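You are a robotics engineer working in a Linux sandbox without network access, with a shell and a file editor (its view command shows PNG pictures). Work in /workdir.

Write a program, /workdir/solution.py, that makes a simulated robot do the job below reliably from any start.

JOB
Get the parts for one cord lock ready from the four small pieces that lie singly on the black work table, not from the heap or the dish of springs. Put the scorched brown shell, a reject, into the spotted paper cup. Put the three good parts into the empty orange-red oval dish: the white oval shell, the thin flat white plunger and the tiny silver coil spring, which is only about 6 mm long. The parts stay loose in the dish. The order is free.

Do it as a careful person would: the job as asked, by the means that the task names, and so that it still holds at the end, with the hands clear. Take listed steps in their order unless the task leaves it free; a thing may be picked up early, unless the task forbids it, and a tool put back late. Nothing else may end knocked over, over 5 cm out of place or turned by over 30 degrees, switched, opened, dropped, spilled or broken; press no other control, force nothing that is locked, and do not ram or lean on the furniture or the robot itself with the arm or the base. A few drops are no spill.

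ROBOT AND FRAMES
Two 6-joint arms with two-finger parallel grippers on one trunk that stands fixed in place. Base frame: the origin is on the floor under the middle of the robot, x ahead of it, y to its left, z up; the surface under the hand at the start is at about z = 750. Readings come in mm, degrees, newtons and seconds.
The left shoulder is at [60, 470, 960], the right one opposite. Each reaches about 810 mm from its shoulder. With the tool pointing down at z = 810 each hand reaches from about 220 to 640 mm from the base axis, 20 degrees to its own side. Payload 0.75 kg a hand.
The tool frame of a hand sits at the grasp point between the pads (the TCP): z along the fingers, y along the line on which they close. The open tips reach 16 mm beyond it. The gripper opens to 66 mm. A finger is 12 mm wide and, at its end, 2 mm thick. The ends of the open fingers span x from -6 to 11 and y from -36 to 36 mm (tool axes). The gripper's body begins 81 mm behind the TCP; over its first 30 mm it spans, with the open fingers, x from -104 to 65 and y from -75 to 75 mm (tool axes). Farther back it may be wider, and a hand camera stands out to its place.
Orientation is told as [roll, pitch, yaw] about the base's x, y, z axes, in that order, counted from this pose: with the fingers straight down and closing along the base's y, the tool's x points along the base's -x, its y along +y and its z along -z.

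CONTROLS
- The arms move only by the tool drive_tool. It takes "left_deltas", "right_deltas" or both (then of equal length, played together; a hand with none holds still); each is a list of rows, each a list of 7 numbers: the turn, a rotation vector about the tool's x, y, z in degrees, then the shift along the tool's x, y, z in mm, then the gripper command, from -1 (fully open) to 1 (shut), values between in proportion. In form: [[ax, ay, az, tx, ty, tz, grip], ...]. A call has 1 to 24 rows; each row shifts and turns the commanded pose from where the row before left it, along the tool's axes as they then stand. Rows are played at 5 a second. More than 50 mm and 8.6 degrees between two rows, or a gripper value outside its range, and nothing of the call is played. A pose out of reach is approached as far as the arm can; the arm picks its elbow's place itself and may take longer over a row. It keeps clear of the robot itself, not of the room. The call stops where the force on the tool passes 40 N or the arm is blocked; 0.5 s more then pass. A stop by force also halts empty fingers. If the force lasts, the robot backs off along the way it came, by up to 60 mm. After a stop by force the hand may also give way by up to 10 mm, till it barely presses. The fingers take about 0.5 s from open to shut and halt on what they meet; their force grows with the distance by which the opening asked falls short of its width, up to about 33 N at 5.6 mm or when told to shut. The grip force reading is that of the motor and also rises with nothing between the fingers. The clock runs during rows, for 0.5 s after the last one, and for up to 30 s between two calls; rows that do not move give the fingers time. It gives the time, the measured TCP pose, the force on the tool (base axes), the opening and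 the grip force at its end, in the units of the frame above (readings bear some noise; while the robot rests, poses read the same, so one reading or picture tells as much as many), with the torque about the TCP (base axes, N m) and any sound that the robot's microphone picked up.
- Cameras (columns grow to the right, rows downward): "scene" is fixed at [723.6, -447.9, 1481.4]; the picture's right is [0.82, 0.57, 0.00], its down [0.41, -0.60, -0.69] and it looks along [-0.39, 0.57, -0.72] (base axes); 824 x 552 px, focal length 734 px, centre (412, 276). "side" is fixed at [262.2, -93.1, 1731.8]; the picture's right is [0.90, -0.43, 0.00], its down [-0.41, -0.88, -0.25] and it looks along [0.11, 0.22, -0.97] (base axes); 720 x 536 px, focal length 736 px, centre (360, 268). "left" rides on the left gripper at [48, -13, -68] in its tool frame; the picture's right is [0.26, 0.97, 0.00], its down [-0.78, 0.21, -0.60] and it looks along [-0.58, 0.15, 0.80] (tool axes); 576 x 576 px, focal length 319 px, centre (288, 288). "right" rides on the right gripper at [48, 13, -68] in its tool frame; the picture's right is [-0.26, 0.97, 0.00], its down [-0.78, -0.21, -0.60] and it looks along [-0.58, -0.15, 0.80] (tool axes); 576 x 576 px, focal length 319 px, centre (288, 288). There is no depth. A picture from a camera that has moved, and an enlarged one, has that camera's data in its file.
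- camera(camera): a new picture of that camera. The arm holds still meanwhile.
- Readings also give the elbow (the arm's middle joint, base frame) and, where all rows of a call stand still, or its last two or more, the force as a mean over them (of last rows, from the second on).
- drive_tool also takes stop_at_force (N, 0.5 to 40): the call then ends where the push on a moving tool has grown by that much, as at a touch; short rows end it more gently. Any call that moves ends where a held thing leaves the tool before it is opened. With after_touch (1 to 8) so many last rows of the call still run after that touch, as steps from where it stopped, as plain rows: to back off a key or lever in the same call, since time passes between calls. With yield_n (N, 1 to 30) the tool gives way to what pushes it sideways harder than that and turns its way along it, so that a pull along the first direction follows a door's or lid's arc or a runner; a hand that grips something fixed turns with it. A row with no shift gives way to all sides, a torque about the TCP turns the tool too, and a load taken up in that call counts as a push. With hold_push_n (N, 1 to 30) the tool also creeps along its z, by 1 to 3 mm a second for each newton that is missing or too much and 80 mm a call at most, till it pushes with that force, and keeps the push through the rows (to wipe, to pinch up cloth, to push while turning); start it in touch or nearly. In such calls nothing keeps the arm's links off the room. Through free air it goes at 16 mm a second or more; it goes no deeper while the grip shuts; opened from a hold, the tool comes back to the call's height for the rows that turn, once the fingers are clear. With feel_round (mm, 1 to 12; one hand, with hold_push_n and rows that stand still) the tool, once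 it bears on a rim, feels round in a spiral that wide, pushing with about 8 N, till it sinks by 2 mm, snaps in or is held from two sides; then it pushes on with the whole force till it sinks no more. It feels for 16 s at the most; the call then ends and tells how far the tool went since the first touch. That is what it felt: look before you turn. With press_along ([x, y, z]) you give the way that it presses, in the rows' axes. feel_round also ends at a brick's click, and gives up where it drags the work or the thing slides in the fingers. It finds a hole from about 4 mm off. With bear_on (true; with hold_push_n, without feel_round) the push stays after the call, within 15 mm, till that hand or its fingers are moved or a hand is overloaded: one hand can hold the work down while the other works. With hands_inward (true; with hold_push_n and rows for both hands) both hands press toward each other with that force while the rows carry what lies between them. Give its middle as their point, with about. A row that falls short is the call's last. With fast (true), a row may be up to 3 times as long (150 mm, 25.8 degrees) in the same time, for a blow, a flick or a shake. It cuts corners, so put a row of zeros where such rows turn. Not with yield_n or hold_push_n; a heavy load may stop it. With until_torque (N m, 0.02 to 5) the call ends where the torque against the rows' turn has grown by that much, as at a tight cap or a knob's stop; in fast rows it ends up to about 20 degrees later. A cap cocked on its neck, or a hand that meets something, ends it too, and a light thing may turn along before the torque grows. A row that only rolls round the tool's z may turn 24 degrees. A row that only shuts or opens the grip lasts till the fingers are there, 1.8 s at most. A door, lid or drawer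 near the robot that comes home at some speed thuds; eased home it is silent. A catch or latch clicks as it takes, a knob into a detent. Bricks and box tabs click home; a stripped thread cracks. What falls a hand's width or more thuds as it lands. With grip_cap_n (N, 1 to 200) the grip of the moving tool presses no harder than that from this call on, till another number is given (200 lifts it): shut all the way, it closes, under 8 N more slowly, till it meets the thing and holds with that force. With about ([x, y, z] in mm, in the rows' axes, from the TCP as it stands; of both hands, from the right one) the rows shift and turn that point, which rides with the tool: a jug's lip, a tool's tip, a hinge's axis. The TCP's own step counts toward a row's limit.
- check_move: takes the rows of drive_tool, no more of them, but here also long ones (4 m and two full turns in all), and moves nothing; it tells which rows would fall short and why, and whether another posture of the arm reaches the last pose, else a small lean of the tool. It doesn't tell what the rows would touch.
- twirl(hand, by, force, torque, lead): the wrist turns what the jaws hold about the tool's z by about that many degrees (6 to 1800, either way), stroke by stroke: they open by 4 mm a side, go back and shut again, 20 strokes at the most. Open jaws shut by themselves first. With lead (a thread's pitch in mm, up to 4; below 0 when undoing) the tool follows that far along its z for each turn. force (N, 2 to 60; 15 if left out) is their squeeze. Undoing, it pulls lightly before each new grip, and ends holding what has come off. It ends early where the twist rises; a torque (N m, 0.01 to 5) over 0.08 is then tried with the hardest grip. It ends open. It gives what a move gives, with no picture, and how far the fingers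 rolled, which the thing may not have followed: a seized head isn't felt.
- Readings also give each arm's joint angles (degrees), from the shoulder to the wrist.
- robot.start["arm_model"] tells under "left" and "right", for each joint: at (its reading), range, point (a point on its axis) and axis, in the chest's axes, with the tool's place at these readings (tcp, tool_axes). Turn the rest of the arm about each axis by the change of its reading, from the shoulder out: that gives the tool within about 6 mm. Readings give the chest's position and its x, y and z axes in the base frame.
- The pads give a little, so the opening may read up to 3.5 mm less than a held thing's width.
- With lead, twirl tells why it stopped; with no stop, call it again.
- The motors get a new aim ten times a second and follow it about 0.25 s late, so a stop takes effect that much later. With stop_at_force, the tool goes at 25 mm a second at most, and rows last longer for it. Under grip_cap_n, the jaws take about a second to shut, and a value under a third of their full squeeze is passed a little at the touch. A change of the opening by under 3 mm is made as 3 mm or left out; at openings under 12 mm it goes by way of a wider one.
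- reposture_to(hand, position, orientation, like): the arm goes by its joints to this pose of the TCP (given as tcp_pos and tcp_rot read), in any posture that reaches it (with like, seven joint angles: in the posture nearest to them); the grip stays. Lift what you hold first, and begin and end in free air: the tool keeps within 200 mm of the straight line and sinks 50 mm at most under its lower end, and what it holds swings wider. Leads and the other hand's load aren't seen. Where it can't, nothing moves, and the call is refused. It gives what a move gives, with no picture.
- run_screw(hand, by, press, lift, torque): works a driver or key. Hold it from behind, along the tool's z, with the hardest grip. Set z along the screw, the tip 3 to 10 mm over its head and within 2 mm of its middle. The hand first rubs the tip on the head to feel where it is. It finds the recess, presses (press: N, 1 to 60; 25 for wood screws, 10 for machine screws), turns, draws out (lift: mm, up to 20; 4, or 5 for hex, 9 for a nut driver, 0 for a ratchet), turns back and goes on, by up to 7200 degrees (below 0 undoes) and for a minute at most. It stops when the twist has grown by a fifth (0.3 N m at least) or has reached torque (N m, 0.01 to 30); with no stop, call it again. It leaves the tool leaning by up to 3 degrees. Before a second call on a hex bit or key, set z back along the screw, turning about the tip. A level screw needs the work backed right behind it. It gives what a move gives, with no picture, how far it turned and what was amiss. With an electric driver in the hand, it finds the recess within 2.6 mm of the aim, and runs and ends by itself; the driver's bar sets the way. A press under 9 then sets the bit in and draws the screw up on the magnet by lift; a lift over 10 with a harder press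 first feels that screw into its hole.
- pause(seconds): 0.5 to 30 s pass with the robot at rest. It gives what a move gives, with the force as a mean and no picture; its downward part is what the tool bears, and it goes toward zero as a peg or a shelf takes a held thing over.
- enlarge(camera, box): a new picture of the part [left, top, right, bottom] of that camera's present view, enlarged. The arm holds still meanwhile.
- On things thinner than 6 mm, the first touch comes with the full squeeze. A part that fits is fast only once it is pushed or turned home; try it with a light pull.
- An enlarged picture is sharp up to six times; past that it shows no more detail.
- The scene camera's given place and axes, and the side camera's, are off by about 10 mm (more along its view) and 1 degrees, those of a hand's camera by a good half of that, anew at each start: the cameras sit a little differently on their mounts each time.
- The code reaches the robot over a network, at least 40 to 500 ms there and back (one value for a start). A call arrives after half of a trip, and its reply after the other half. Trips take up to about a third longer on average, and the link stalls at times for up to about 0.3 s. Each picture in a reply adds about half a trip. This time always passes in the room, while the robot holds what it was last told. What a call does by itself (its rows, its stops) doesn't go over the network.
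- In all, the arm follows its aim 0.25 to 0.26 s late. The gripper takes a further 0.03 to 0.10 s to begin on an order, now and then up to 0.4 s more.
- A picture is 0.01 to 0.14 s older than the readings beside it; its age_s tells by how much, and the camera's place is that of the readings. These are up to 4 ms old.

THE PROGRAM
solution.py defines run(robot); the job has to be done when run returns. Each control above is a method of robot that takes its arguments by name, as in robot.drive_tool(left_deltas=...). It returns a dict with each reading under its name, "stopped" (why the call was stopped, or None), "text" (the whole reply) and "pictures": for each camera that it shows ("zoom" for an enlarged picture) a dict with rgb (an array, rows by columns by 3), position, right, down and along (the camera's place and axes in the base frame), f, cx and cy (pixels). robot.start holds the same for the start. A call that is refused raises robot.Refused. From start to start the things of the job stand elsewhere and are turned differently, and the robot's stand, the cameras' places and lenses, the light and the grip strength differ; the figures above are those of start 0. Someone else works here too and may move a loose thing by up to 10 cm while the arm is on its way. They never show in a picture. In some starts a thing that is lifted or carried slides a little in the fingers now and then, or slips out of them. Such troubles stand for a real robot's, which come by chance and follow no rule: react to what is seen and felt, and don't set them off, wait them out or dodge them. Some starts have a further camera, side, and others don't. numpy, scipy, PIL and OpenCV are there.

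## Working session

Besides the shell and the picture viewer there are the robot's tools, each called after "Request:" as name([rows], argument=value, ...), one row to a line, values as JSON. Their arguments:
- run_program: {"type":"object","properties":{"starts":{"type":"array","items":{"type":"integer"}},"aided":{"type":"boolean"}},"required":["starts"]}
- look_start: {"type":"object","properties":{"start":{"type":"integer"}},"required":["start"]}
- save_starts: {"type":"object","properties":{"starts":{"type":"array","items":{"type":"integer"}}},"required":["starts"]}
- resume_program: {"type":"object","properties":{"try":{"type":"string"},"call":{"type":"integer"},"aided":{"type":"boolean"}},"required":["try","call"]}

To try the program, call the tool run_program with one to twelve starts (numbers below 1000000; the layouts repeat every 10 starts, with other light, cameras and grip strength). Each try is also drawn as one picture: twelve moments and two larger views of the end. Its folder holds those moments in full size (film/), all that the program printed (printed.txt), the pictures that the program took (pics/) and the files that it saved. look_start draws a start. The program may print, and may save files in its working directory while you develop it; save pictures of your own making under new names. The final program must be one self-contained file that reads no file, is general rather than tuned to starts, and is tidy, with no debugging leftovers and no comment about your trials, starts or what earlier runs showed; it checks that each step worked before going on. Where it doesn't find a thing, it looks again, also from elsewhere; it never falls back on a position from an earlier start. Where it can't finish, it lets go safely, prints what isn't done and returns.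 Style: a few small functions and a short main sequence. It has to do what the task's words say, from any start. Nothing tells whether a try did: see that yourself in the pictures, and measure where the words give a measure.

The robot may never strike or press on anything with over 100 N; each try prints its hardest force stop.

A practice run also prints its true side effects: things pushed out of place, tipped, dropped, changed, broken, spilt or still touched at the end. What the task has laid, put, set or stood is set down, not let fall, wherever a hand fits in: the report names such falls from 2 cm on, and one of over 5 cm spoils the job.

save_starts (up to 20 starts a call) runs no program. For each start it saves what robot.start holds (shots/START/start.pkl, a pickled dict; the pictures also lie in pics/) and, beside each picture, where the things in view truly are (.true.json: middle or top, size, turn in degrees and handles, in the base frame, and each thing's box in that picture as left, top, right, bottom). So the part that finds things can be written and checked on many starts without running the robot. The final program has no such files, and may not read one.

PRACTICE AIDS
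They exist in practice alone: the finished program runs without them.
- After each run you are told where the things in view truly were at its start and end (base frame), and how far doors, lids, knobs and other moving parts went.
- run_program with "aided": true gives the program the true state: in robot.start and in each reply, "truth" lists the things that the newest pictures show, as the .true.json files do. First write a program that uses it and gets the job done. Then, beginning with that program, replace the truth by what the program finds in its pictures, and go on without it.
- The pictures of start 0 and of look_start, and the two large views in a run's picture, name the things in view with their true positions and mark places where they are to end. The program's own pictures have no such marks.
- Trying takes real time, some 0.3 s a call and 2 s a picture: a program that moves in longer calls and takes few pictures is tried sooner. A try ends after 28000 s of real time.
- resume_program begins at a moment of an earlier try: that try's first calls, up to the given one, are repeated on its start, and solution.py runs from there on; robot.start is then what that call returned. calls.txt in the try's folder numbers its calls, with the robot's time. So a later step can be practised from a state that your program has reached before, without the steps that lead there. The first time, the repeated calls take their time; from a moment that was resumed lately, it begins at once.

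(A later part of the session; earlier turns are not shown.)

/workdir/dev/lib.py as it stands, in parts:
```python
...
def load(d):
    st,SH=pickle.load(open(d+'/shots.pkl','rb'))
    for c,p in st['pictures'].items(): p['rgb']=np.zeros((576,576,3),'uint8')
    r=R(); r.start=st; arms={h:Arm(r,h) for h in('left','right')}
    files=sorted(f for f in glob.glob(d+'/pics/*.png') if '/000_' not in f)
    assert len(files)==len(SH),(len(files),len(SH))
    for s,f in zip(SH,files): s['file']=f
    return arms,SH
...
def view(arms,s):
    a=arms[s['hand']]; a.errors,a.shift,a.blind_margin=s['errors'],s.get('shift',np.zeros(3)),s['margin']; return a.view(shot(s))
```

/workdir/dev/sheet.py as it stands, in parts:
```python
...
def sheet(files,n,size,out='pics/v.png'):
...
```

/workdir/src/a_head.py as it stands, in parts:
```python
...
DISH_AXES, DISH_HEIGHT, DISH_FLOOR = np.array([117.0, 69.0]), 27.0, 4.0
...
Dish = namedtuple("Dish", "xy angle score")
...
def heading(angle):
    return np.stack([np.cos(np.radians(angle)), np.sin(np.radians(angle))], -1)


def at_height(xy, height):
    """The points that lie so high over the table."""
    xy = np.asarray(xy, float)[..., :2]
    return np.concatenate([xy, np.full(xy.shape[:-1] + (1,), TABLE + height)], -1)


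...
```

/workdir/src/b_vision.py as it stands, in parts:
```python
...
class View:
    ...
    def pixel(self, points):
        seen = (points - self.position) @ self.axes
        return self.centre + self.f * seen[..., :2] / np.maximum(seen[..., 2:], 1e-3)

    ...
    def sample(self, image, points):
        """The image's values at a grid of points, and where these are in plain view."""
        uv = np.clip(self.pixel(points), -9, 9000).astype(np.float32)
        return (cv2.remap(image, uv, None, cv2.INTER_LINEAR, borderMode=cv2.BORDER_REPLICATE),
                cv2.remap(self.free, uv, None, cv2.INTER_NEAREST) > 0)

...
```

```bash
cd /workdir && ls runs/011_start10* | head -30; cat dev/show.py dev/lib.py; sed -n 1,140p runs/011_start10*/log.txt | cut -c1-200
```

```text
calls.txt
film
film.png
log.txt
pics
printed.txt
shots.pkl
solution.py
# usage: show.py run n1 n2 ...  (call numbers): pictures with the blind mask and detections
exec(open('dev/lib.py').read())
sys.path.insert(0,'dev'); from sheet import sheet
ims=[]
for a in sys.argv[1:]:
    if '_' in a: arms,SH=load('runs/'+a); d=a; continue
    s=[s for s in SH if s['n']==int(a)][0]; v=view(arms,s); im=v.rgb[...,::-1].copy()
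    im[cv2.morphologyEx(v.free,cv2.MORPH_GRADIENT,np.ones((3,3)))>0]=(255,255,0)
    ps=find_pieces(v,s['args'][0][:2],1.3*s['args'][1]) if s['args'] else find_pieces(v)
    for p in ps:
        u=tuple(int(x) for x in v.pixel(at_height(p.xy,2))); cv2.circle(im,u,18,(0,255,0),1); cv2.putText(im,f"{p.name[:3]}{p.strength:.0f}",(u[0]+15,u[1]),0,0.7,(0,255,0),2)
    cv2.putText(im,f"{d} {a}",(5,im.shape[0]-10),0,0.8,(0,255,255),2); ims.append(im)
n=min(4,len(ims)); sheet(ims,n,430 if n>2 else 576)
import pickle,glob,time,json,sys,os
exec(''.join(open(f).read() for f in sorted(glob.glob('/workdir/src/*.py'))))
np.set_printoptions(precision=1,suppress=True,linewidth=220)
class R: pass
def load(d):
    st,SH=pickle.load(open(d+'/shots.pkl','rb'))
    for c,p in st['pictures'].items(): p['rgb']=np.zeros((576,576,3),'uint8')
    r=R(); r.start=st; arms={h:Arm(r,h) for h in('left','right')}
    files=sorted(f for f in glob.glob(d+'/pics/*.png') if '/000_' not in f)
    assert len(files)==len(SH),(len(files),len(SH))
    for s,f in zip(SH,files): s['file']=f
    return arms,SH
def shot(s): return Shot(dict(s['pic'],rgb=cv2.imread(s['file'])[...,::-1].copy()),s['joints'],s['opening'])
def view(arms,s):
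    a=arms[s['hand']]; a.errors,a.shift,a.blind_margin=s['errors'],s.get('shift',np.zeros(3)),s['margin']; return a.view(shot(s))
1 3s     step l to [300. 420. 970.] [0. 0. 0.] err [ 0.3 -2.8 -1.8] [-0.8 -0.5 -0.2] h217.9 f [13.2 -2.8  3.9] w66.1
2 4s     open r 66.0 -> 66.1 0.1 h311.3
3 6s     step r to [ 290. -130.  940.] [0. 0. 0.] err [-1.5  0.9 -4.1] [-0.5 -0.4  0.2] h185.6 f [ 7.5 11.8  2.5] w66.1
4 6s     shot r 0
5 8s     step r to [386.  -52.6 929. ] [  4.5   4.  -48. ] err [-0.6 -1.5  7.8] [0.3 1.  0.4] h182.6 f [-13.8 -16.2  -5.2] w66.1
6 8s     shot r 1
7 10s     step r to [ 545.5 -201.8  956.8] [  9.5   3.2 -18. ] err [-1.6 -0.   0.6] [-0.1  0.  -0.7] h203.0 f [-20.8 -11.7  -5.2] w66.1
8 10s     shot r 2
9 13s     step r to [ 473.5 -118.6  948.1] [ 7.6  2.5 18. ] err [ 3.3 -2.4 -0.1] [ 0.  -0.1 -0.5] h197.2 f [-8.7 -7.9 -1.6] w66.1
10 13s     shot r 3
11 15s     step r to [416.3 -26.3 916.3] [ 8.   8.9 48. ] err [ 0.1 -1.3  2.6] [ 0.3 -0.1  0.1] h167.6 f [-2.1 -2.6  2.7] w66.1
12 15s     shot r 4
13 18s     step r to [383.4 -40.6 909.6] [ -1.2   3.8 108. ] err [ 0.7  0.2 -3. ] [ 0.4 -0.1 -0.2] h156.1 f [-2.4 -2.8  1.5] w66.1
14 18s     shot r 5
15 22s     step r to [274.1  17.7 909.6] [ 3.9  0.8 12. ] err [ -2.7  -3.3 -16.4] [-0.8 -1.8  0.9] h141.9 f [-1.  -3.6 -7.5] w66.1
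16 22s     shot r 6
16 22s fit_errors right dish[431. -58.] 96 s0.71 err[ 5. -2.] 45 -> dish[423.4 -58.7] 91.99707875560193 s0.99 err[-2.6 -2.7] cpu0.1
16 22s   errors [-1.2  0.2 -6.7 -0.  -0.1  0.1 -0.  -0.1 -0.   0.4  0.7  3.1]
16 22s fit_errors right dish[423.4 -58.7] 91.99707875560193 s0.99 err[-2.6 -2.7] 15 -> dish[421.4 -59.3] 91.8664532992555 s1.00 err[-4.6 -3.3] cpu0.1
16 22s   errors [-1.8  0.2 -8.1 -0.1  0.   0.1 -0.   0.  -0.   0.6  0.9  3.1]
16 22s fit_errors right dish[421.4 -59.3] 91.8664532992555 s1.00 err[-4.6 -3.3] 5 -> dish[420.5 -59.1] 91.93691475542228 s1.00 err[-5.5 -3.1] cpu0.1
16 22s   errors [-2.7 -0.4 -8.6 -0.3  0.2  0.3 -0.   0.1 -0.1  0.7  1.   2.9]
17 25s     open r 30.0 -> 29.9 0.0 h143.3
18 26s     step r to [367.2 -49.6 869. ] [0. 0. 6.] err [-2.1  3.5  4.1] [-0.2  0.4 -0.2] h123.0 f [10.6 14.9  0.2] w29.9
19 26s     shot r 7 [365.1 -46.1 873.1] 30
19 26s sight_fingertips right dish[420.5 -59.1] 91.93691475542228 s1.00 err[-5.5 -3.1] ->  cpu0.1
19 26s fit_errors right dish[420.5 -59.1] 91.93691475542228 s1.00 err[-5.5 -3.1] 5 -> dish[420.1 -59.4] 91.80979986262246 s1.00 err[-5.9 -3.4] cpu0.1
19 26s   errors [-1.7 -3.8 -6.3 -0.6 -0.   0.1 -0.  -0.  -0.6  0.8  1.6  3.1]
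19 26s calibrate right ->  cpu2.4
20 30s     step r to [ 300. -420.  970.] [0. 0. 0.] err [ 3.8  3.5 -1.2] [-0.1  2.6  0. ] h218.0 f [11.4  1.9  1.4] w29.9
21 31s     open l 66.0 -> 66.1 0.1 h216.8
22 34s     step l to [290. 130. 940.] [0. 0. 0.] err [0.8 3.7 2.4] [ 0.5  0.1 -0.2] h192.3 f [-9.  13.6 -4.9] w66.1
23 34s     shot l 8
24 36s     step l to [386.   52.6 929. ] [ 4.5 -4.  48. ] err [-1.2 -2.1  0.3] [-0.  -0.  -0.1] h175.6 f [-15.   18.9  -4.8] w66.1
25 36s     shot l 9
26 39s     step l to [545.5 201.8 956.8] [ 9.5 -3.2 18. ] err [-1.  -2.  -0.1] [-0.1 -0.1  0.7] h202.3 f [-24.2  13.1  -6.5] w66.1
27 39s     shot l 10
28 41s     step l to [473.5 118.6 948.1] [  7.6  -2.5 -18. ] err [ 2.6  2.2 -4. ] [-0.2  0.2  0. ] h193.2 f [-3.7  2.8 -0.7] w66.1
29 41s     shot l 11
30 43s     step l to [416.3  26.3 916.3] [  8.   -8.9 -48. ] err [-0.2  3.3  4.5] [0.3 0.4 0.1] h169.4 f [-6.8  8.8  1.8] w66.1
31 43s     shot l 12
32 46s     step l to [383.4  40.6 909.6] [  -1.2   -3.8 -108. ] err [ 0.4 -0.7 -1.8] [ 0.1 -0.1 -0.2] h157.4 f [-16.4  21.1  -5.3] w66.1
33 46s     shot l 13
34 50s     step l to [274.1 -17.7 909.6] [  3.9  -0.8 -12. ] err [ -0.6   1.4 -10.8] [-0.5  1.  -0.6] h148.0 f [-0.2  2.2 -2.6] w66.1
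35 50s     shot l 14
35 50s fit_errors left dish[419. -43.] 92 s0.76 err[-7. 13.] 45 -> dish[424.4 -48. ] 91.69529966402666 s0.96 err[-1.6  8. ] cpu0.2
35 50s   errors [ 4.6  1.9  6.6 -0.2  0.2  0.2  0.  -0.   0.  -0.6 -0.  -2.7]
35 50s fit_errors left dish[424.4 -48. ] 91.69529966402666 s0.96 err[-1.6  8. ] 15 -> dish[429.2 -47.6] 91.28845796567293 s0.99 err[3.2 8.4] cpu0.1
35 50s   errors [ 5.6  1.2  6.2 -0.4  0.2  0.1 -0.   0.  -0.  -1.2 -0.5 -2.6]
35 50s fit_errors left dish[429.2 -47.6] 91.28845796567293 s0.99 err[3.2 8.4] 5 -> dish[429.4 -46.3] 91.26177889155883 s0.99 err[3.4 9.7] cpu0.1
35 50s   errors [ 7.1 -1.4  5.5 -1.  -0.1 -0.1 -0.   0.   0.1 -1.3 -0.5 -2.7]
36 53s     open l 30.0 -> 29.9 0.0 h148.3
37 55s     step l to [354.5 -42.  856.6] [11.3 -7.2 -6. ] err [-4.4  0.3 11. ] [0.4 0.1 0. ] h114.7 f [-11.   23.3  -0.1] w29.9
38 55s     shot l 15 [350.1 -41.7 867.6] 30
38 55s sight_fingertips left dish[429.4 -46.3] 91.26177889155883 s0.99 err[3.4 9.7] ->  cpu0.1
38 55s fit_errors left dish[429.4 -46.3] 91.26177889155883 s0.99 err[3.4 9.7] 5 -> dish[434.2 -46.3] 91.89868973826538 s0.94 err[8.2 9.7] cpu0.2
38 55s   errors [ 6.  -0.7  9.4 -0.2  0.4 -0.4 -0.  -0.1 -0.6 -1.8 -0.  -2.9]
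38 55s calibrate left ->  cpu2.5
38 55s find_cup -> cup[593.9 113.2]  s0.49 err[-6.1 -2.8] cpu2.4
38 55s take_stock ->  cpu11.4
38 55s    dish[420.1 -59.4] 91.89868973826538 s0.94 err[-5.9 -3.4]
38 55s    plunger[ 287.  -115.6] w15.3@90/20.6 s1.0 err[-3.  -5.6]
38 55s    spring[284.8  -4.8] w4.3@93/11.1 s24.7 err[-3.2 -4.8]
38 55s    shell[367.  119.9] w18.7@90/25.1 s1.0 err[-3.  -0.1]
38 55s    reject[545.7  25.9] w16.5@0/23.0 s1.0 err[-4.3 -4.1]
38 55s    cup[593.9 113.2]  s0.49 err[-6.1 -2.8]
39 63s     open l 66.0 -> 66.1 0.0 h117.4
40 64s     step l to [394.8 -24.1 914.7] [ 12. -12.   0.] err [ -0.8   2.2 -23.8] [-0.8  2.2 -0.1] h133.9 f [ 10.5 -14.5  -4.1] w66.1
41 65s     step l to [394.8 -24.1 914.7] [ 12. -12.   0.] err [0.1 1.5 1.8] [0.  0.  0.2] h158.1 f [ 17.1 -24.9   1.8] w66.1
42 65s     shot l 16
42 65s spot left dish -> dish[422. -58.] 92 s0.81 err[-4. -2.] cpu0.2
42 65s look_into dish ->  cpu0.3
42 65s in_place shell -> False cpu0.3
42 65s plan_grasp right shell -> plan right c20.3 tip[367.  119.9 750. ] aim[24.8 14.4 18. ] o34.2 cpu0.1
42 65s plan_release right shell 17 -> plan right c1.4 tip[420.7 -22.  754. ] aim[4. 6. 0.] o26.0 cpu0.1
42 65s plan_grasp left shell -> plan left c0.5 tip[367.  119.9 750. ] aim[0. 0. 0.] o34.2 cpu0.3
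42 65s plan_release left shell 17 -> plan left c3.7 tip[420.7 -22.  754. ] aim[ 11.9 -10.7 -42. ] o26.0 cpu0.1
42 65s plan_grasp left shell -> plan left c0.5 tip[367.  119.9 750. ] aim[0. 0. 0.] o34.2 cpu0.3
43 67s     open l 34.2 -> 33.9 0.1 h161.9
44 69s     step l to [367.  119.9 865. ] [0. 0. 0.] err [ 2.6 -4.9  0.9] [-0.6 -1.4 -0.4] h115.4 f [ 12.9 -15.2  -4.1] w33.9
45 69s     shot l 17
45 69s spot left dish -> None cpu0.2
45 69s find_cup -> cup[704.8 212.6]  s0.45 err[104.8  96.6] cpu0.3
45 69s spot left cup -> None cpu0.3
46 69s     shot l 18 [367.  119.9 752. ] 32
46 69s close_look left shell -> shell[363.8 113.6] w17.5@90/24.4 s1.0 err[-6.2 -6.4] cpu0.1
46 69s plan_grasp left shell -> plan left c0.5 tip[363.8 113.6 750. ] aim[0. 0. 0.] o33.0 cpu0.3
47 71s     open l 33.0 -> 33.9 0.1 h115.5
48 72s     step l to [363.8 113.6 850. ] [0. 0. 0.] err [ 1.6  0.3 11.1] [ 0.3 -0.9 -0.4] h110.8 f [ 6.9 -4.8  1.6] w33.9
49 73s     step l to [363.8 113.6 794. ] [0. 0. 0.] err [ 3.1 -2.3  8.9] [ 0.6 -0.7 -0. ] h52.6 f [ 3.4 -3.8  4.6] w33.9
50 74s     step l to [363.8 113.6 794. ] [0. 0. 0.] err [-0.2 -0.6 -0.1] [ 0.1 -0.1  0.1] h43.9 f [ 3.4 -2.9  5.4] w33.9
51 74s     shot l 19 [363.8 113.6 752. ] 32
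51 74s close_look left shell -> shell[365.1 112.4] w17.6@90/24.3 s1.0 err[-4.9 -7.6] cpu0.1
52 75s     step l to [365.1 112.4 784.9] [0. 0. 0.] err [-1.   0.  -1.2] [0.1 0.  0. ] h33.7 f [ 2.  -1.5  6. ] w33.9
53 76s     step l to [365.1 112.4 774.7] [0. 0. 0.] err [-1.3  0.1 -1. ] [-0.1  0.1 -0.4] h23.6 f [-2.3  1.3  4.1] w33.9
54 77s     step l to [365.1 112.4 765.8] [0. 0. 0.] err [-1.8  1.  -0.9] [-0.4  0.4 -0.4] h14.8 f [-5.7  5.1  4.5] w33.9
55 78s     step l to [365.1 112.4 760. ] [0. 0. 0.] err [-0.2 -0.6  0.5] [0.  0.1 0.2] h10.5 f [-2.4  1.9  5.4] w33.9
56 78s     step l to [365.1 112.4 757. ] [0. 0. 0.] err [ 0.3 -0.5  0.7] [ 0.1 -0.   0.3] h7.7 f [-4.3  4.2  5.2] w33.9
57 79s     step l to [365.1 112.4 755.1] [0. 0. 0.] err [ 1.6 -1.2  0.7] [ 0.3 -0.3 -0.1] h5.7 f [ 0.2 -0.5  4.8] w33.9
58 80s     step l to [365.1 112.4 753.3] [0. 0. 0.] err [ 1.1  0.  -0. ] [ 0.1 -0.1 -0.1] h3.2 f [-1.5  1.1  4. ] w33.9
59 81s     step l to [365.1 112.4 750.8] [0. 0. 0.] err [1.3 0.  2.4] [ 0.1 -0.1 -0.1] h3.1 f [ 6.  -3.7 12.1] w34.2
62 83s     lift [-0.3  0.  -0. ] 3 push0.1
62 83s reach_for shell -> plan left c0.5 tip[363.8 113.6 750. ] aim[0. 0. 0.] o33.0 cpu1.8
63 84s     open l 0.0 -> 15.4 32.9 h3.1
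68 88s     lift [ 0.9 -0.8  2.1] 5 push-8.9
69 89s     step l to [367.1 112.1 794. ] [ 0.2 -0.4 -0. ] err [-2.1  1.9 -3.1] [-0.1  0.1  0. ] h40.8 f [-1.3  2.6 -8.8] w15.4
69 89s take left shell -> None cpu0.0
69 89s plan_release left shell 15.4 -> plan left c3.7 tip[420.7 -22.  754. ] aim[ 11.9 -10.7 -42. ] o24.4 cpu0.1
70 91s TRUTH shell [369. 122. 792.] -> [420.  -7. 820.]
70 91s     step l to [412.2 -14.3 794. ] [ 11.9 -10.7 -42. ] err [ 4.8 -1.8 25.7] [ 1.8 -0.5  1.2] h67.9 f [-14.6  19.9   1.8] w15.4
71 92s     step l to [412.2 -14.3 794. ] [ 11.9 -10.7 -42. ] err [ 2.3 -3.8  4.5] [ 0.6 -0.3 -0.4] h46.9 f [-4.3  5.2  4.1] w15.4
72 92s     shot l 20
72 92s dish_unmoved dish[422. -58.] 92 s0.81 err[-4. -2.] -> False cpu0.0
72 92s put_in_dish left shell -> False cpu0.1
73 94s     step l to [414.5 -18.2 865. ] [ 12.5 -11.  -42.4] err [ -4.2   6.  -31.1] [-1.6  2.2  0.1] h82.4 f [-1.1  1.  -8.5] w15.4
74 94s     step l to [414.5 -18.2 865. ] [ 12.5 -11.  -42.4] err [-0.3  1.3 -0.5] [0.3 0.1 0.3] h112.8 f [ 1.2  0.2 -8.4] w15.4
75 96s TRUTH shell [417.  -7. 865.] -> [392.  -5. 947.]
75 96s     step l to [384.7 -12.6 941.2] [ 10.9 -13.2 -30. ] err [ 3.8 -1.4  5.5] [ 1.2 -1.1 -0.3] h194.0 f [ 16.6 -22.1  -0.2] w15.4
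76 96s     shot l 21
76 96s spot left dish -> dish[422. -61.] 88 s0.80 err[-4. -5.] cpu0.2
76 96s search dish -> None cpu0.3
76 96s plan_release left shell 15.4 -> plan left c3.4 tip[423.3 -25.  754. ] aim[ 10.7 -11.9 -48. ] o24.4 cpu0.1
77 98s TRUTH shell [392.  -5. 947.] -> [414.  -9. 815.]
77 98s     step l to [415.6 -16.5 794. ] [ 10.7 -11.9 -48. ] err [-4.8 -2.3 21. ] [-0.4 -0.7 -0.2] h63.4 f [-15.7  18.9   2.4] w15.4
78 99s     step l to [415.6 -16.5 794. ] [ 10.7 -11.9 -48. ] err [-0.2 -1.3  0.2] [-0.  -0.2 -0.2] h42.6 f [-15.3  18.9   3.1] w15.4
79 99s     shot l 22
79 99s dish_unmoved dish[422. -61.] 88 s0.80 err[-4. -5.] -> False cpu0.0
79 99s put_in_dish left shell -> False cpu0.1
80 100s     step l to [415.4 -17.8 865. ] [ 10.7 -12.1 -48.2] err [ -1.8   3.6 -27.9] [-1.   1.8  0.2] h85.7 f [-1.3  0.9 -8.7] w15.4
81 101s     step l to [415.4 -17.8 865. ] [ 10.7 -12.1 -48.2] err [0.4 0.5 1.4] [ 0.2 -0.1  0.3] h114.8 f [ 4.3 -6.3 -6.4] w15.4
82 102s TRUTH shell [420.  -8. 866.] -> [393.  -7. 947.]
82 102s     step l to [384.7 -15.6 941.2] [ 10.9 -13.2 -30. ] err [ 4.6 -0.3  6. ] [ 0.7 -0.7 -0.2] h194.5 f [ 15.  -20.8   0.6] w15.4
83 102s     shot l 23
83 102s spot left dish -> dish[422. -58.] 88 s0.80 err[-4. -2.] cpu0.2
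83 102s search dish -> None cpu0.3
83 102s plan_release left shell 15.4 -> plan left c3.2 tip[423.3 -22.  754. ] aim[ 10.7 -11.9 -48. ] o24.4 cpu0.1
84 104s TRUTH shell [393.  -7. 947.] -> [419.  -8. 819.]
84 104s     step l to [415.6 -13.5 794. ] [ 10.7 -11.9 -48. ] err [-0.3 -4.6 25.5] [ 0.7 -1.6 -0.2] h67.7 f [ 0.7 -2.2  5.7] w15.4
85 105s     step l to [415.6 -13.5 794. ] [ 10.7 -11.9 -48. ] err [-2.6 -0.1 -1.3] [-0.5  0.  -0.2] h41.1 f [-7.2  9.7  4.5] w15.4
86 105s     shot l 24
```

```bash
cd /workdir && python3 dev/show.py 011_start10 42 72 79 86; python3 dev/show.py 011_start10 42 72 79 86 011_start12 186; grep -n "dish_unmoved" runs/011_start10/log.txt | tail -8; cat runs/011_start10/printed.txt | head
```

```text
535:379 377s dish_unmoved dish[419. -58.] 88 s0.76 err[-7. -2.] -> False cpu0.0
549:386 383s dish_unmoved dish[419. -58.] 92 s0.75 err[-7. -2.] -> False cpu0.0
625:448 440s dish_unmoved dish[422. -58.] 92 s0.81 err[-4. -2.] -> False cpu0.0
639:455 447s dish_unmoved dish[422. -61.] 88 s0.80 err[-4. -5.] -> False cpu0.0
653:462 454s dish_unmoved dish[422. -61.] 88 s0.80 err[-4. -5.] -> False cpu0.0
724:520 511s dish_unmoved dish[422. -58.] 92 s0.80 err[-4. -2.] -> True cpu0.0
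793:577 560s dish_unmoved dish[422. -61.] 92 s0.87 err[-3. -5.] -> True cpu0.0
941:696 682s dish_unmoved dish[422. -55.] 92 s0.72 err[-5.  1.] -> True cpu0.0
All four pieces are in place.
```

View /workdir/pics/v.png

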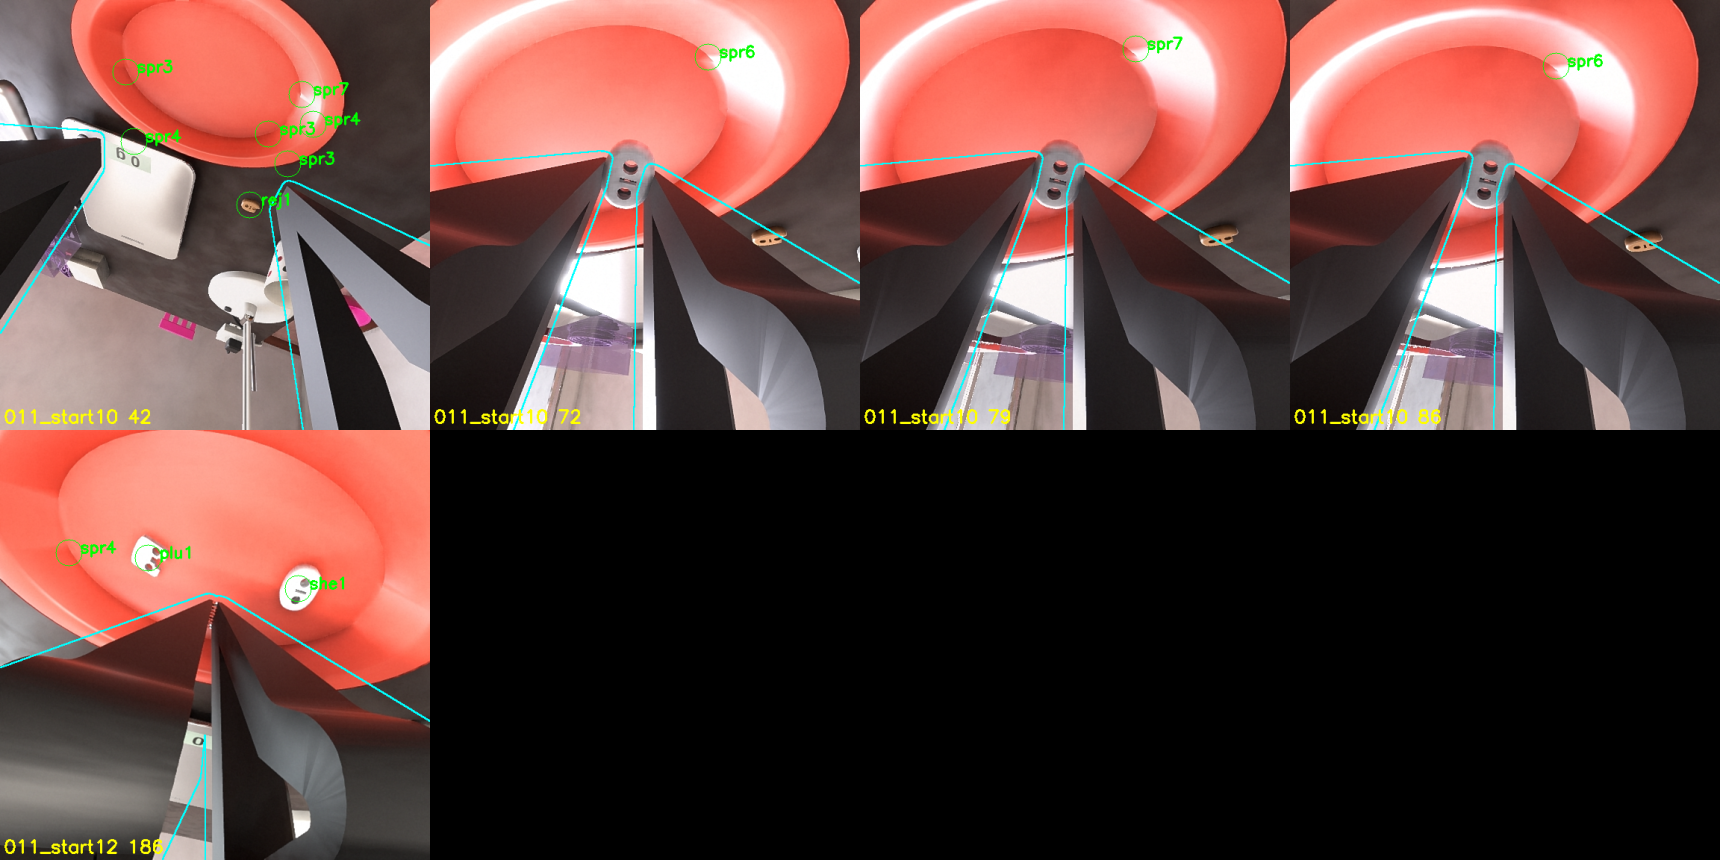

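```bash
cd /workdir && cat > dev/t10.py <<'EOF'
exec(open('dev/lib.py').read())
import re
sys.path.insert(0,'dev'); from sheet import sheet
ims=[]
for d,n,xy,ang in (('011_start10',72,(422,-58),92),('011_start10',79,(422,-61),88),('011_start12',186,(332,-46),92)):
    arms,SH=load('runs/'+d); s=[s for s in SH if s['n']==n][0]; v=view(arms,s); dish=Dish(np.array(xy,float),ang,0)
    own = heading(np.arange(0, 360, 3))[:, None] * (DISH_AXES + [[-9], [9]])
    points = at_height(dish.xy + own @ heading([dish.angle, dish.angle + 90]), DISH_HEIGHT)
    red, seen = v.sample(v.rgb[..., 0].astype(np.float32), points)
    print(red[seen.all(1)].T.astype(int))
    im=v.rgb[...,::-1].copy()
    for p in v.pixel(points[seen.all(1)]).reshape(-1,2): cv2.circle(im,tuple(int(x) for x in p),2,(0,255,0),-1)
    ims.append(im)
sheet(ims,3,576)
EOF
python3 dev/t10.py
```

```text
[[254 254 255 254 251 254 255 254 254 254 254 255 254 254 254 253 255]
 [254 254 254 252 248 242  80  78  78  76  78  73  71  71  71  69  68]]
[[251 251 252 251 251 251 252 248 247 247 246 243 239 238 239 238 241]
 [222 252 252 250 251 251 251  69  65  63  64  60  61  62  58  59  57]]
[[154 157 157 153 149 148 238 237 239 239 240]
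 [165 169 171 156 141 135  64  65  65  67  67]]
```

View /workdir/pics/v.png

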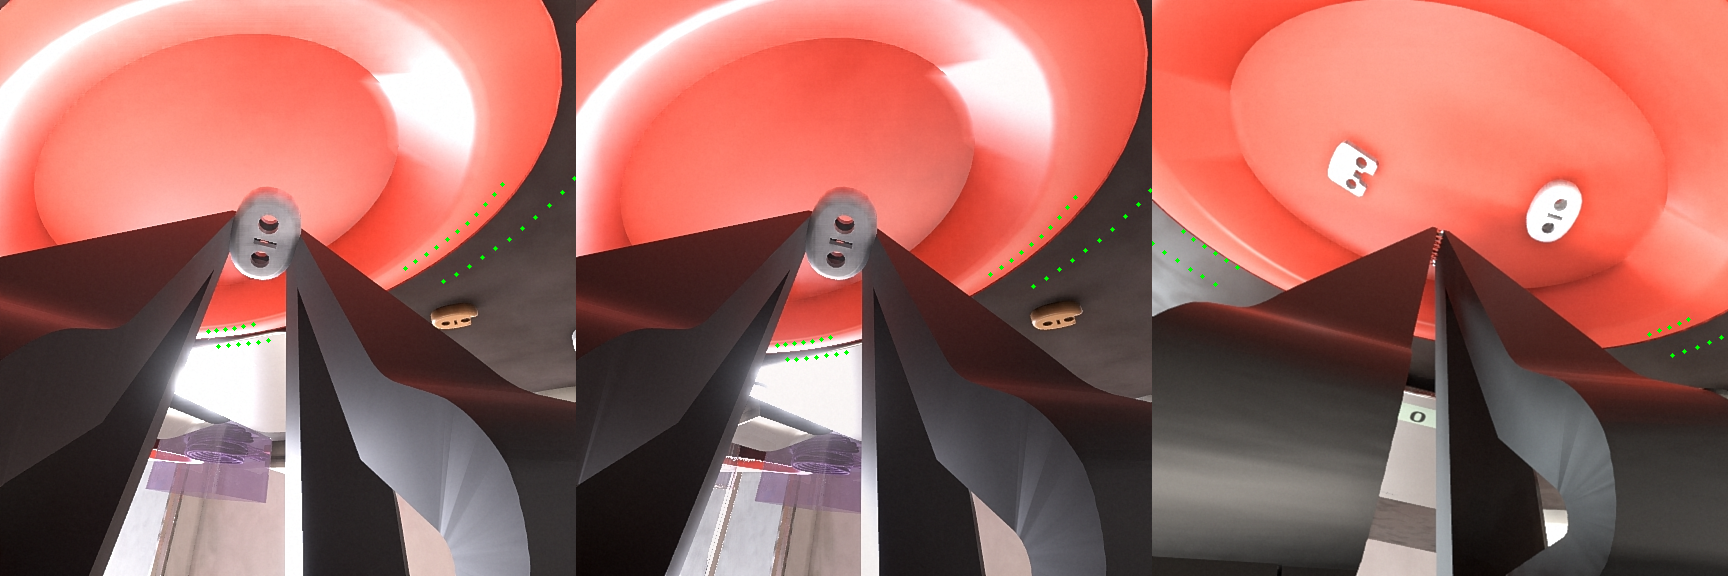

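```bash
cd /workdir && awk '$1>=190 && $1<=290' runs/011_start29/log.txt | grep -v "  step\|  lift\|  open" | cut -c1-200
```

```text
196 251s put_in_dish right spring -> True cpu0.1
200 255s     shot r 35
200 255s spot right dish -> dish[425. -70.] 88 s0.87 err[-6. -3.] cpu0.2
200 255s look_into dish ->  cpu0.3
201 255s     shot r 36 [426.5 -73.2 752. ] 32
201 255s close_look right spring -> spring[424.2 -75.3] w4.5@90/12.1 s19.1 err[-2.8 -2.3] cpu0.1
201 255s in_place spring -> True cpu0.3
201 255s settle spring -> True cpu2.8
205 266s     shot l 37
205 266s find_cup -> cup[609.   37.9]  s1.00 err[-8.  -4.1] cpu0.3
205 266s spot left cup -> cup[609.   37.9]  s1.00 err[-8.  -4.1] cpu0.3
205 266s look_into cup ->  cpu0.3
205 266s brown_in_cup cup[609.   37.9]  s1.00 err[-8.  -4.1] -> False cpu0.0
205 266s in_place reject -> False cpu0.3
205 266s plan_grasp right reject -> plan right c20.8 tip[542.6  26.8 750. ] aim[13.  29.2 66. ] o32.6 cpu0.1
205 266s plan_release right reject 17 -> plan right cinf tip[609.   37.9 825. ] aim[0.4 3.  0.7] o22.0 cpu0.0
205 266s plan_grasp left reject -> plan left c21.5 tip[542.6  26.8 750. ] aim[ 20.8 -18.7 -42. ] o37.1 cpu0.2
205 266s plan_release left reject 17 -> plan left c47.1 tip[614.1  34.2 812.4] aim[ 25.9 -18.8 -36. ] o22.0 cpu0.1
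205 266s plan_grasp left reject -> plan left c21.5 tip[542.6  26.8 750. ] aim[ 20.8 -18.7 -42. ] o37.1 cpu0.2
207 274s TRUTH cup [617.  42. 788.] -> [643.  99. 788.]
210 277s     shot l 38
210 277s spot left dish -> None cpu0.2
210 277s find_cup -> cup[632.7 125. ]  s0.63 err[-10.3  26. ] cpu0.3
210 277s spot left cup -> None cpu0.3
211 277s     shot l 39 [542.6  26.8 752. ] 32
211 277s close_look left reject -> reject[545.4  23.6] w16.4@0/22.2 s1.0 err[-4.6 -6.4] cpu0.1
211 277s plan_grasp left reject -> plan left c20.1 tip[545.4  23.6 750. ] aim[ 22.7 -16.5 -36. ] o36.4 cpu0.1
216 283s     shot l 40 [545.4  23.6 752. ] 32
216 283s close_look left reject -> reject[548.7  23.3] w16.7@177/22.4 s1.0 err[-1.3 -6.7] cpu0.1
233 301s reach_for reject -> plan left c20.1 tip[545.4  23.6 750. ] aim[ 22.7 -16.5 -36. ] o36.4 cpu1.4
243 312s take left reject -> None cpu0.0
243 312s plan_release left reject 19.4 -> plan left c44.0 tip[614.1  34.2 812.4] aim[ 25.9 -18.8 -36. ] o24.4 cpu0.1
245 315s TRUTH reject [547.  33. 859.] -> [568.  73. 918.]
246 315s     shot l 41
246 315s find_cup 12 -> cup[597.6  42. ]  s0.22 err[-45.4 -57. ] cpu0.0
246 315s put_in_cup left reject -> False cpu0.1
247 317s TRUTH reject [568.  74. 917.] -> [542.  87. 928.]
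248 317s     shot l 42
248 317s find_cup -> cup[634.   96.7]  s0.56 err[-9.  -2.3] cpu0.3
248 317s spot left cup -> None cpu0.3
250 321s     shot l 43
250 321s find_cup -> cup[627.1  94.3]  s0.53 err[-15.9  -4.7] cpu0.4
250 321s spot left cup -> None cpu0.4
253 330s     shot l 44
253 330s find_cup -> cup[633.1  94.9]  s0.72 err[-9.9 -4.1] cpu0.4
253 330s spot left cup -> cup[633.1  94.9]  s0.72 err[-9.9 -4.1] cpu0.4
253 330s search cup -> None cpu1.1
253 330s plan_release left reject 19.4 -> plan left c41.4 tip[638.5  91.8 812.4] aim[ 27.7 -16.  -30. ] o24.4 cpu0.2
254 334s TRUTH reject [551.  96. 937.] -> [587. 126. 910.]
255 334s     shot l 45
255 334s find_cup 12 -> cup[635.1  95.6]  s0.56 err[-7.9 -3.4] cpu0.0
255 334s put_in_cup left reject -> False cpu0.2
256 336s TRUTH reject [587. 126. 911.] -> [565. 144. 924.]
257 336s     shot l 46
257 336s find_cup -> cup[634.2  95.8]  s0.61 err[-8.8 -3.2] cpu0.3
257 336s spot left cup -> None cpu0.3
259 341s     shot l 47
259 341s find_cup -> cup[633.3  96.1]  s0.61 err[-9.7 -2.9] cpu0.3
259 341s spot left cup -> None cpu0.3
262 349s     shot l 48
262 349s find_cup -> cup[633.7  96.2]  s0.71 err[-9.3 -2.8] cpu0.3
262 349s spot left cup -> cup[633.7  96.2]  s0.71 err[-9.3 -2.8] cpu0.3
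262 349s search cup -> None cpu1.0
262 349s plan_release left reject 19.4 -> plan left c41.3 tip[639.1  93.1 812.4] aim[ 27.7 -16.  -30. ] o24.4 cpu0.2
263 354s TRUTH reject [569. 142. 940.] -> [589. 127. 931.]
265 355s     shot l 49
265 355s find_cup 12 -> cup[635.4  95.7]  s0.55 err[-7.6 -3.3] cpu0.0
265 355s put_in_cup left reject -> False cpu0.2
266 356s TRUTH reject [589. 129. 908.] -> [566. 146. 911.]
268 357s     shot l 50
268 357s find_cup -> cup[634.   95.9]  s0.66 err[-9.  -3.1] cpu0.3
268 357s spot left cup -> None cpu0.3
270 362s     shot l 51
270 362s find_cup -> cup[633.5  96.4]  s0.60 err[-9.5 -2.6] cpu0.3
270 362s spot left cup -> None cpu0.3
273 370s     shot l 52
273 370s find_cup -> cup[633.7  96.5]  s0.70 err[-9.3 -2.5] cpu0.3
273 370s spot left cup -> None cpu0.3
274 376s TRUTH reject [569. 144. 939.] -> [298. 138. 938.]
275 376s     shot l 53
275 376s find_cup -> cup[376.1   0.9]  s0.52 err[-266.9  -98.1] cpu0.3
275 376s spot left cup -> None cpu0.3
276 380s TRUTH reject [297. 139. 939.] -> [383.  60. 939.]
277 380s     shot l 54
277 380s find_cup -> cup[411.1   5.9]  s0.48 err[-231.9  -93.1] cpu0.3
277 380s spot left cup -> None cpu0.3
278 383s TRUTH reject [384.  59. 939.] -> [548. 207. 956.]
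279 383s     shot l 55
279 383s find_cup -> cup[632.5  95.8]  s0.62 err[-10.5  -3.2] cpu0.3
279 383s spot left cup -> None cpu0.3
280 386s TRUTH reject [549. 207. 956.] -> [478. 124. 936.]
281 386s     shot l 56
281 386s find_cup -> cup[442.5 -23.9]  s0.46 err[-200.5 -122.9] cpu0.3
281 386s spot left cup -> None cpu0.3
282 389s TRUTH reject [478. 124. 936.] -> [418.  36. 927.]
283 389s     shot l 57
283 389s find_cup -> cup[405.4 -94.9]  s0.58 err[-237.6 -193.9] cpu0.4
283 389s spot left cup -> None cpu0.4
284 392s TRUTH reject [418.  36. 927.] -> [389.  45. 906.]
285 392s     shot l 58
285 392s find_cup -> cup[251.4  -8.6]  s0.49 err[-391.6 -107.6] cpu0.3
285 392s spot left cup -> None cpu0.3
286 398s TRUTH reject [389.  44. 906.] -> [278. -12. 894.]
287 398s     shot l 59
287 398s find_cup -> cup[335.7 -41.1]  s0.46 err[-307.3 -140.1] cpu0.3
287 398s spot left cup -> None cpu0.3
287 398s search cup TROUBLE the cup is nowhere to be seen
288 401s TRUTH reject [278. -12. 894.] -> [520.  43. 809.]
289 402s TRUTH reject [520.  43. 809.] -> [548.  29. 799.]
```

```bash
cd /workdir && python3 dev/show.py 011_start29 205 210 246 248 250 253 255 279
```

```text
(no output)
```

View /workdir/pics/v.png

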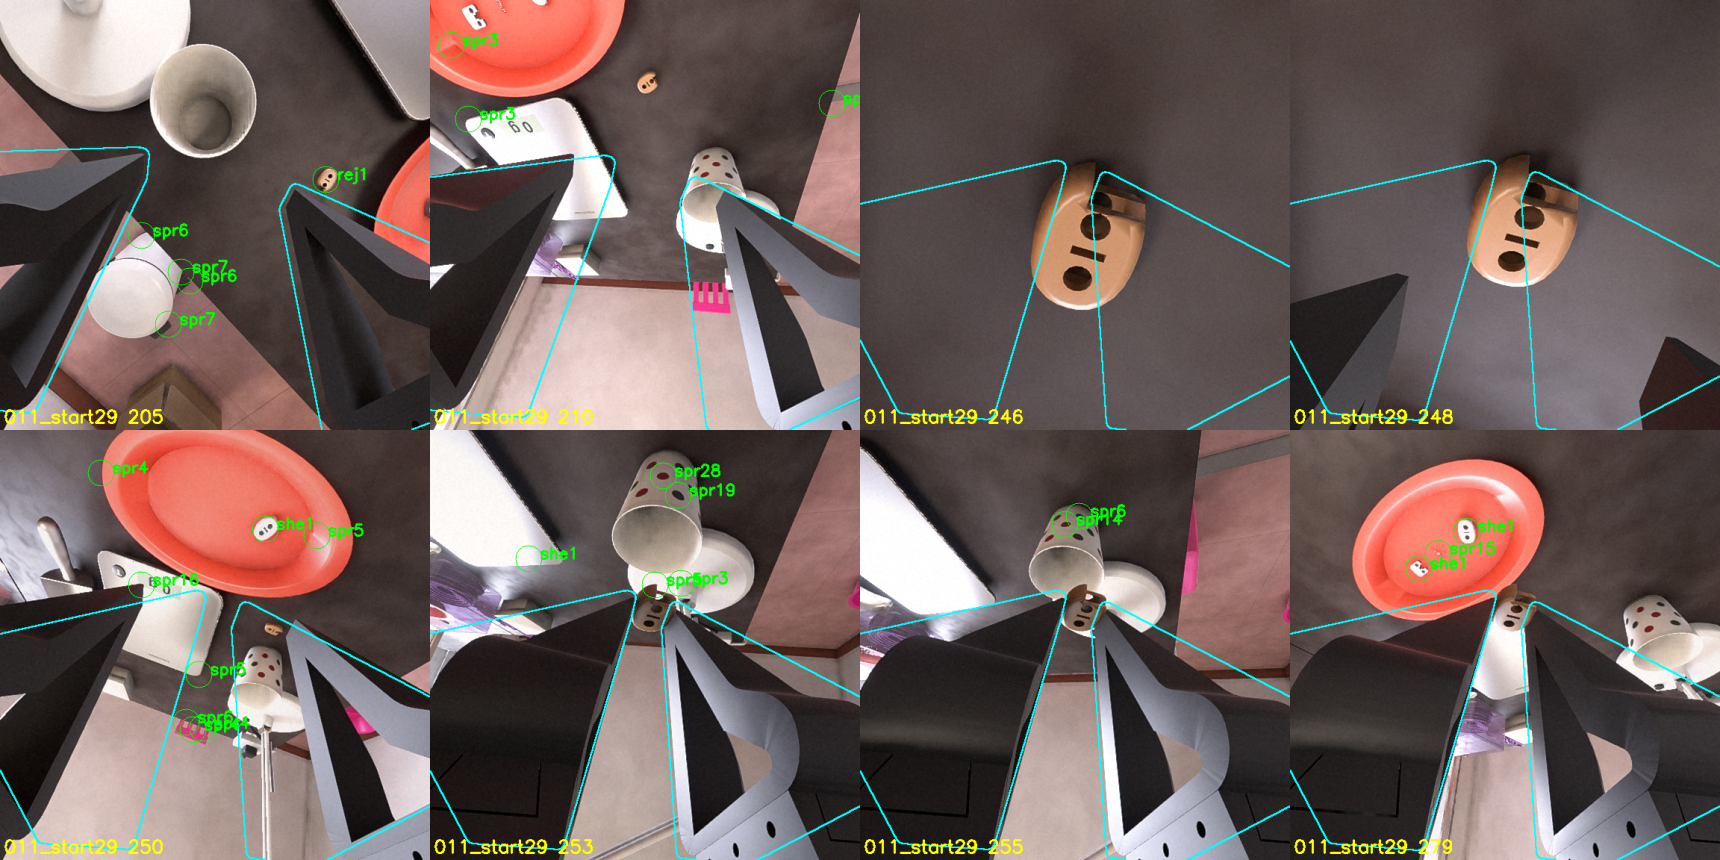

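```bash
cd /workdir && ls runs/011_start29/pics | head -5; ls runs/011_start29/pics | tail -3; sed -i "s#files=sorted(f for f in glob.glob(d+'/pics/\*.png') if '/000_' not in f)#files=sorted((f for f in glob.glob(d+'/pics/*.png') if '/000_' not in f),key=lambda f:int(os.path.basename(f).split('_')[0]))#" dev/lib.py; python3 dev/show.py 011_start29 205 210 246 248 250 253 255 279
```

```text
000_left.json
000_left.png
000_right.json
000_right.png
000_scene.json
972_left.png
997_left.json
997_left.png
```

View /workdir/pics/v.png

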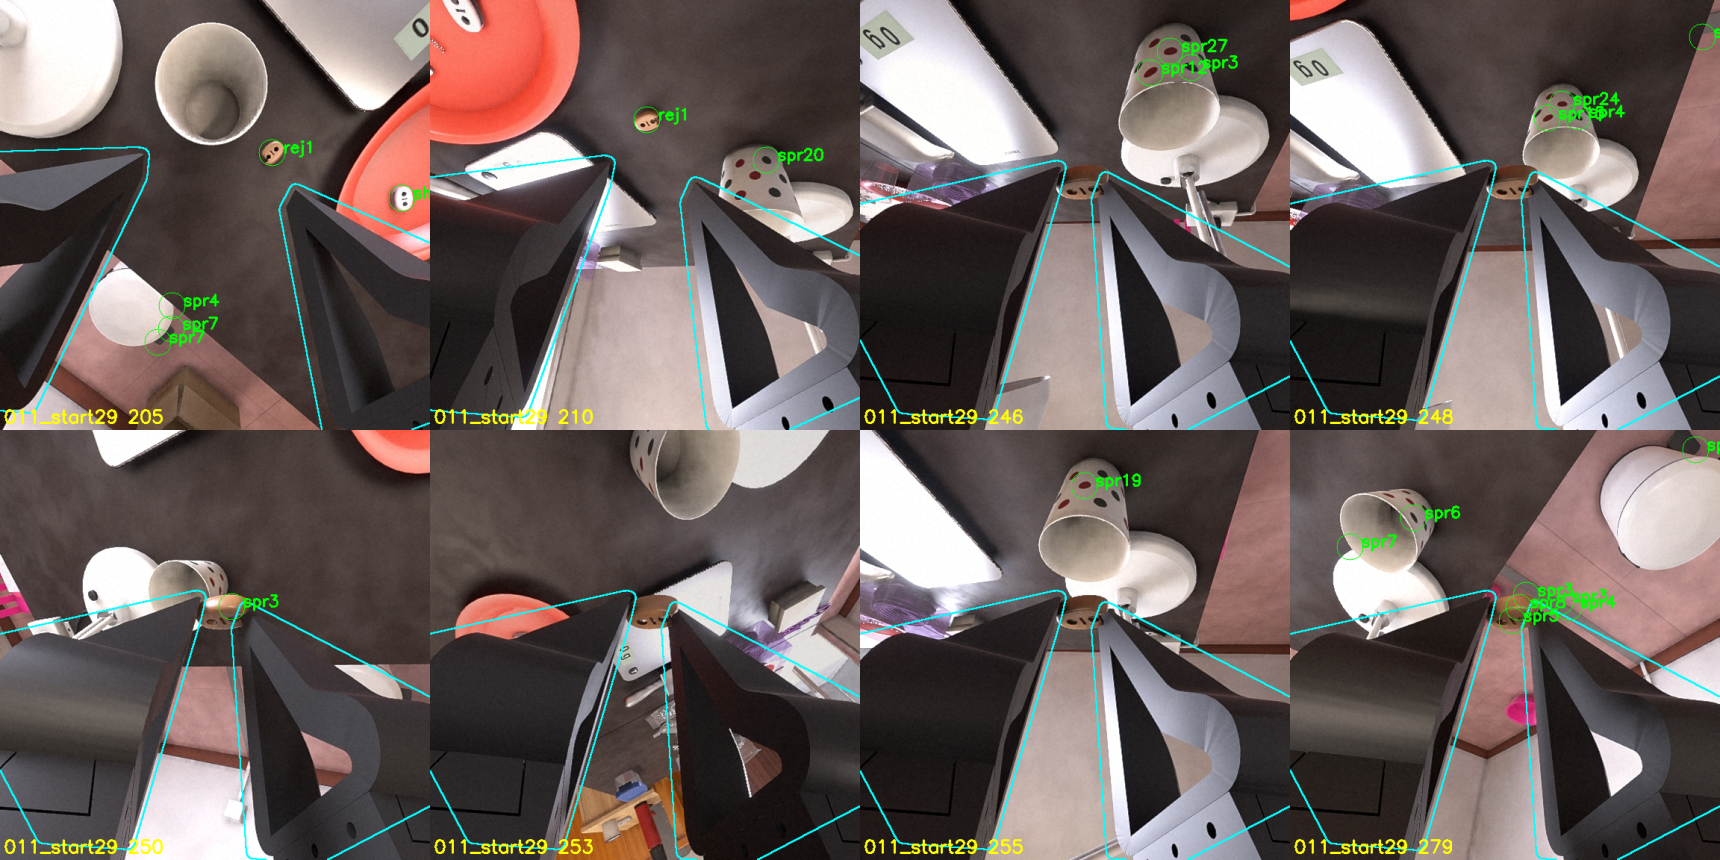

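```bash
cd /workdir && cat dev/t7.py; ls runs | tr '\n' ' '; du -sh runs
```

```text
exec(open('dev/lib.py').read())
import hashlib
rows=[]
for d in sorted(glob.glob('runs/00[89]*')):
    arms,SH=load(d); last=None; seenpos=[]
    for s in SH:
        if s['args'] or (s['margin']>2): continue
        v=view(arms,s); key=np.r_[v.position,v.axes[:,2]*200]
        if any(norm(key-k)<15 for k in seenpos): continue
        seenpos.append(key); T=s['truth']['cup'][:2]
        xy=grid(WORK_MIDDLE,300,2); t,sh=cup_evidence(v,xy); sc=t/np.maximum(sh,0.6); dd=apart(xy,T)
        ang=np.degrees(np.arctan2(apart(v.position,T),v.position[2]-825))
        i=np.where(dd<30,sc,-1).argmax(); j=np.where(dd>50,sc,-1).argmax()
        rows.append((d[5:],s['n'],round(ang),round(sh.flat[i],2),round(sc.flat[i],2),round(sc.flat[j],2),xy.reshape(-1,2)[j],s['opening']))
for r in rows:
    if (r[2]<52 and r[3]>0.5) or r[5]>0.6: print(*r)
002_start0 003_start6 004_start0 004_start5 004_start6 006_start0 006_start2 006_start9 007_start0 007_start2 007_start9 008_start0 008_start2 008_start9 009_start1 009_start3 009_start4 009_start5 009_start7 009_start8 010_start10 010_start11 010_start13 010_start16 010_start18 010_start19 011_start10 011_start12 011_start14 011_start15 011_start17 011_start20 011_start21 011_start22 011_start23 011_start24 011_start26 011_start29 1.3G	runs
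```

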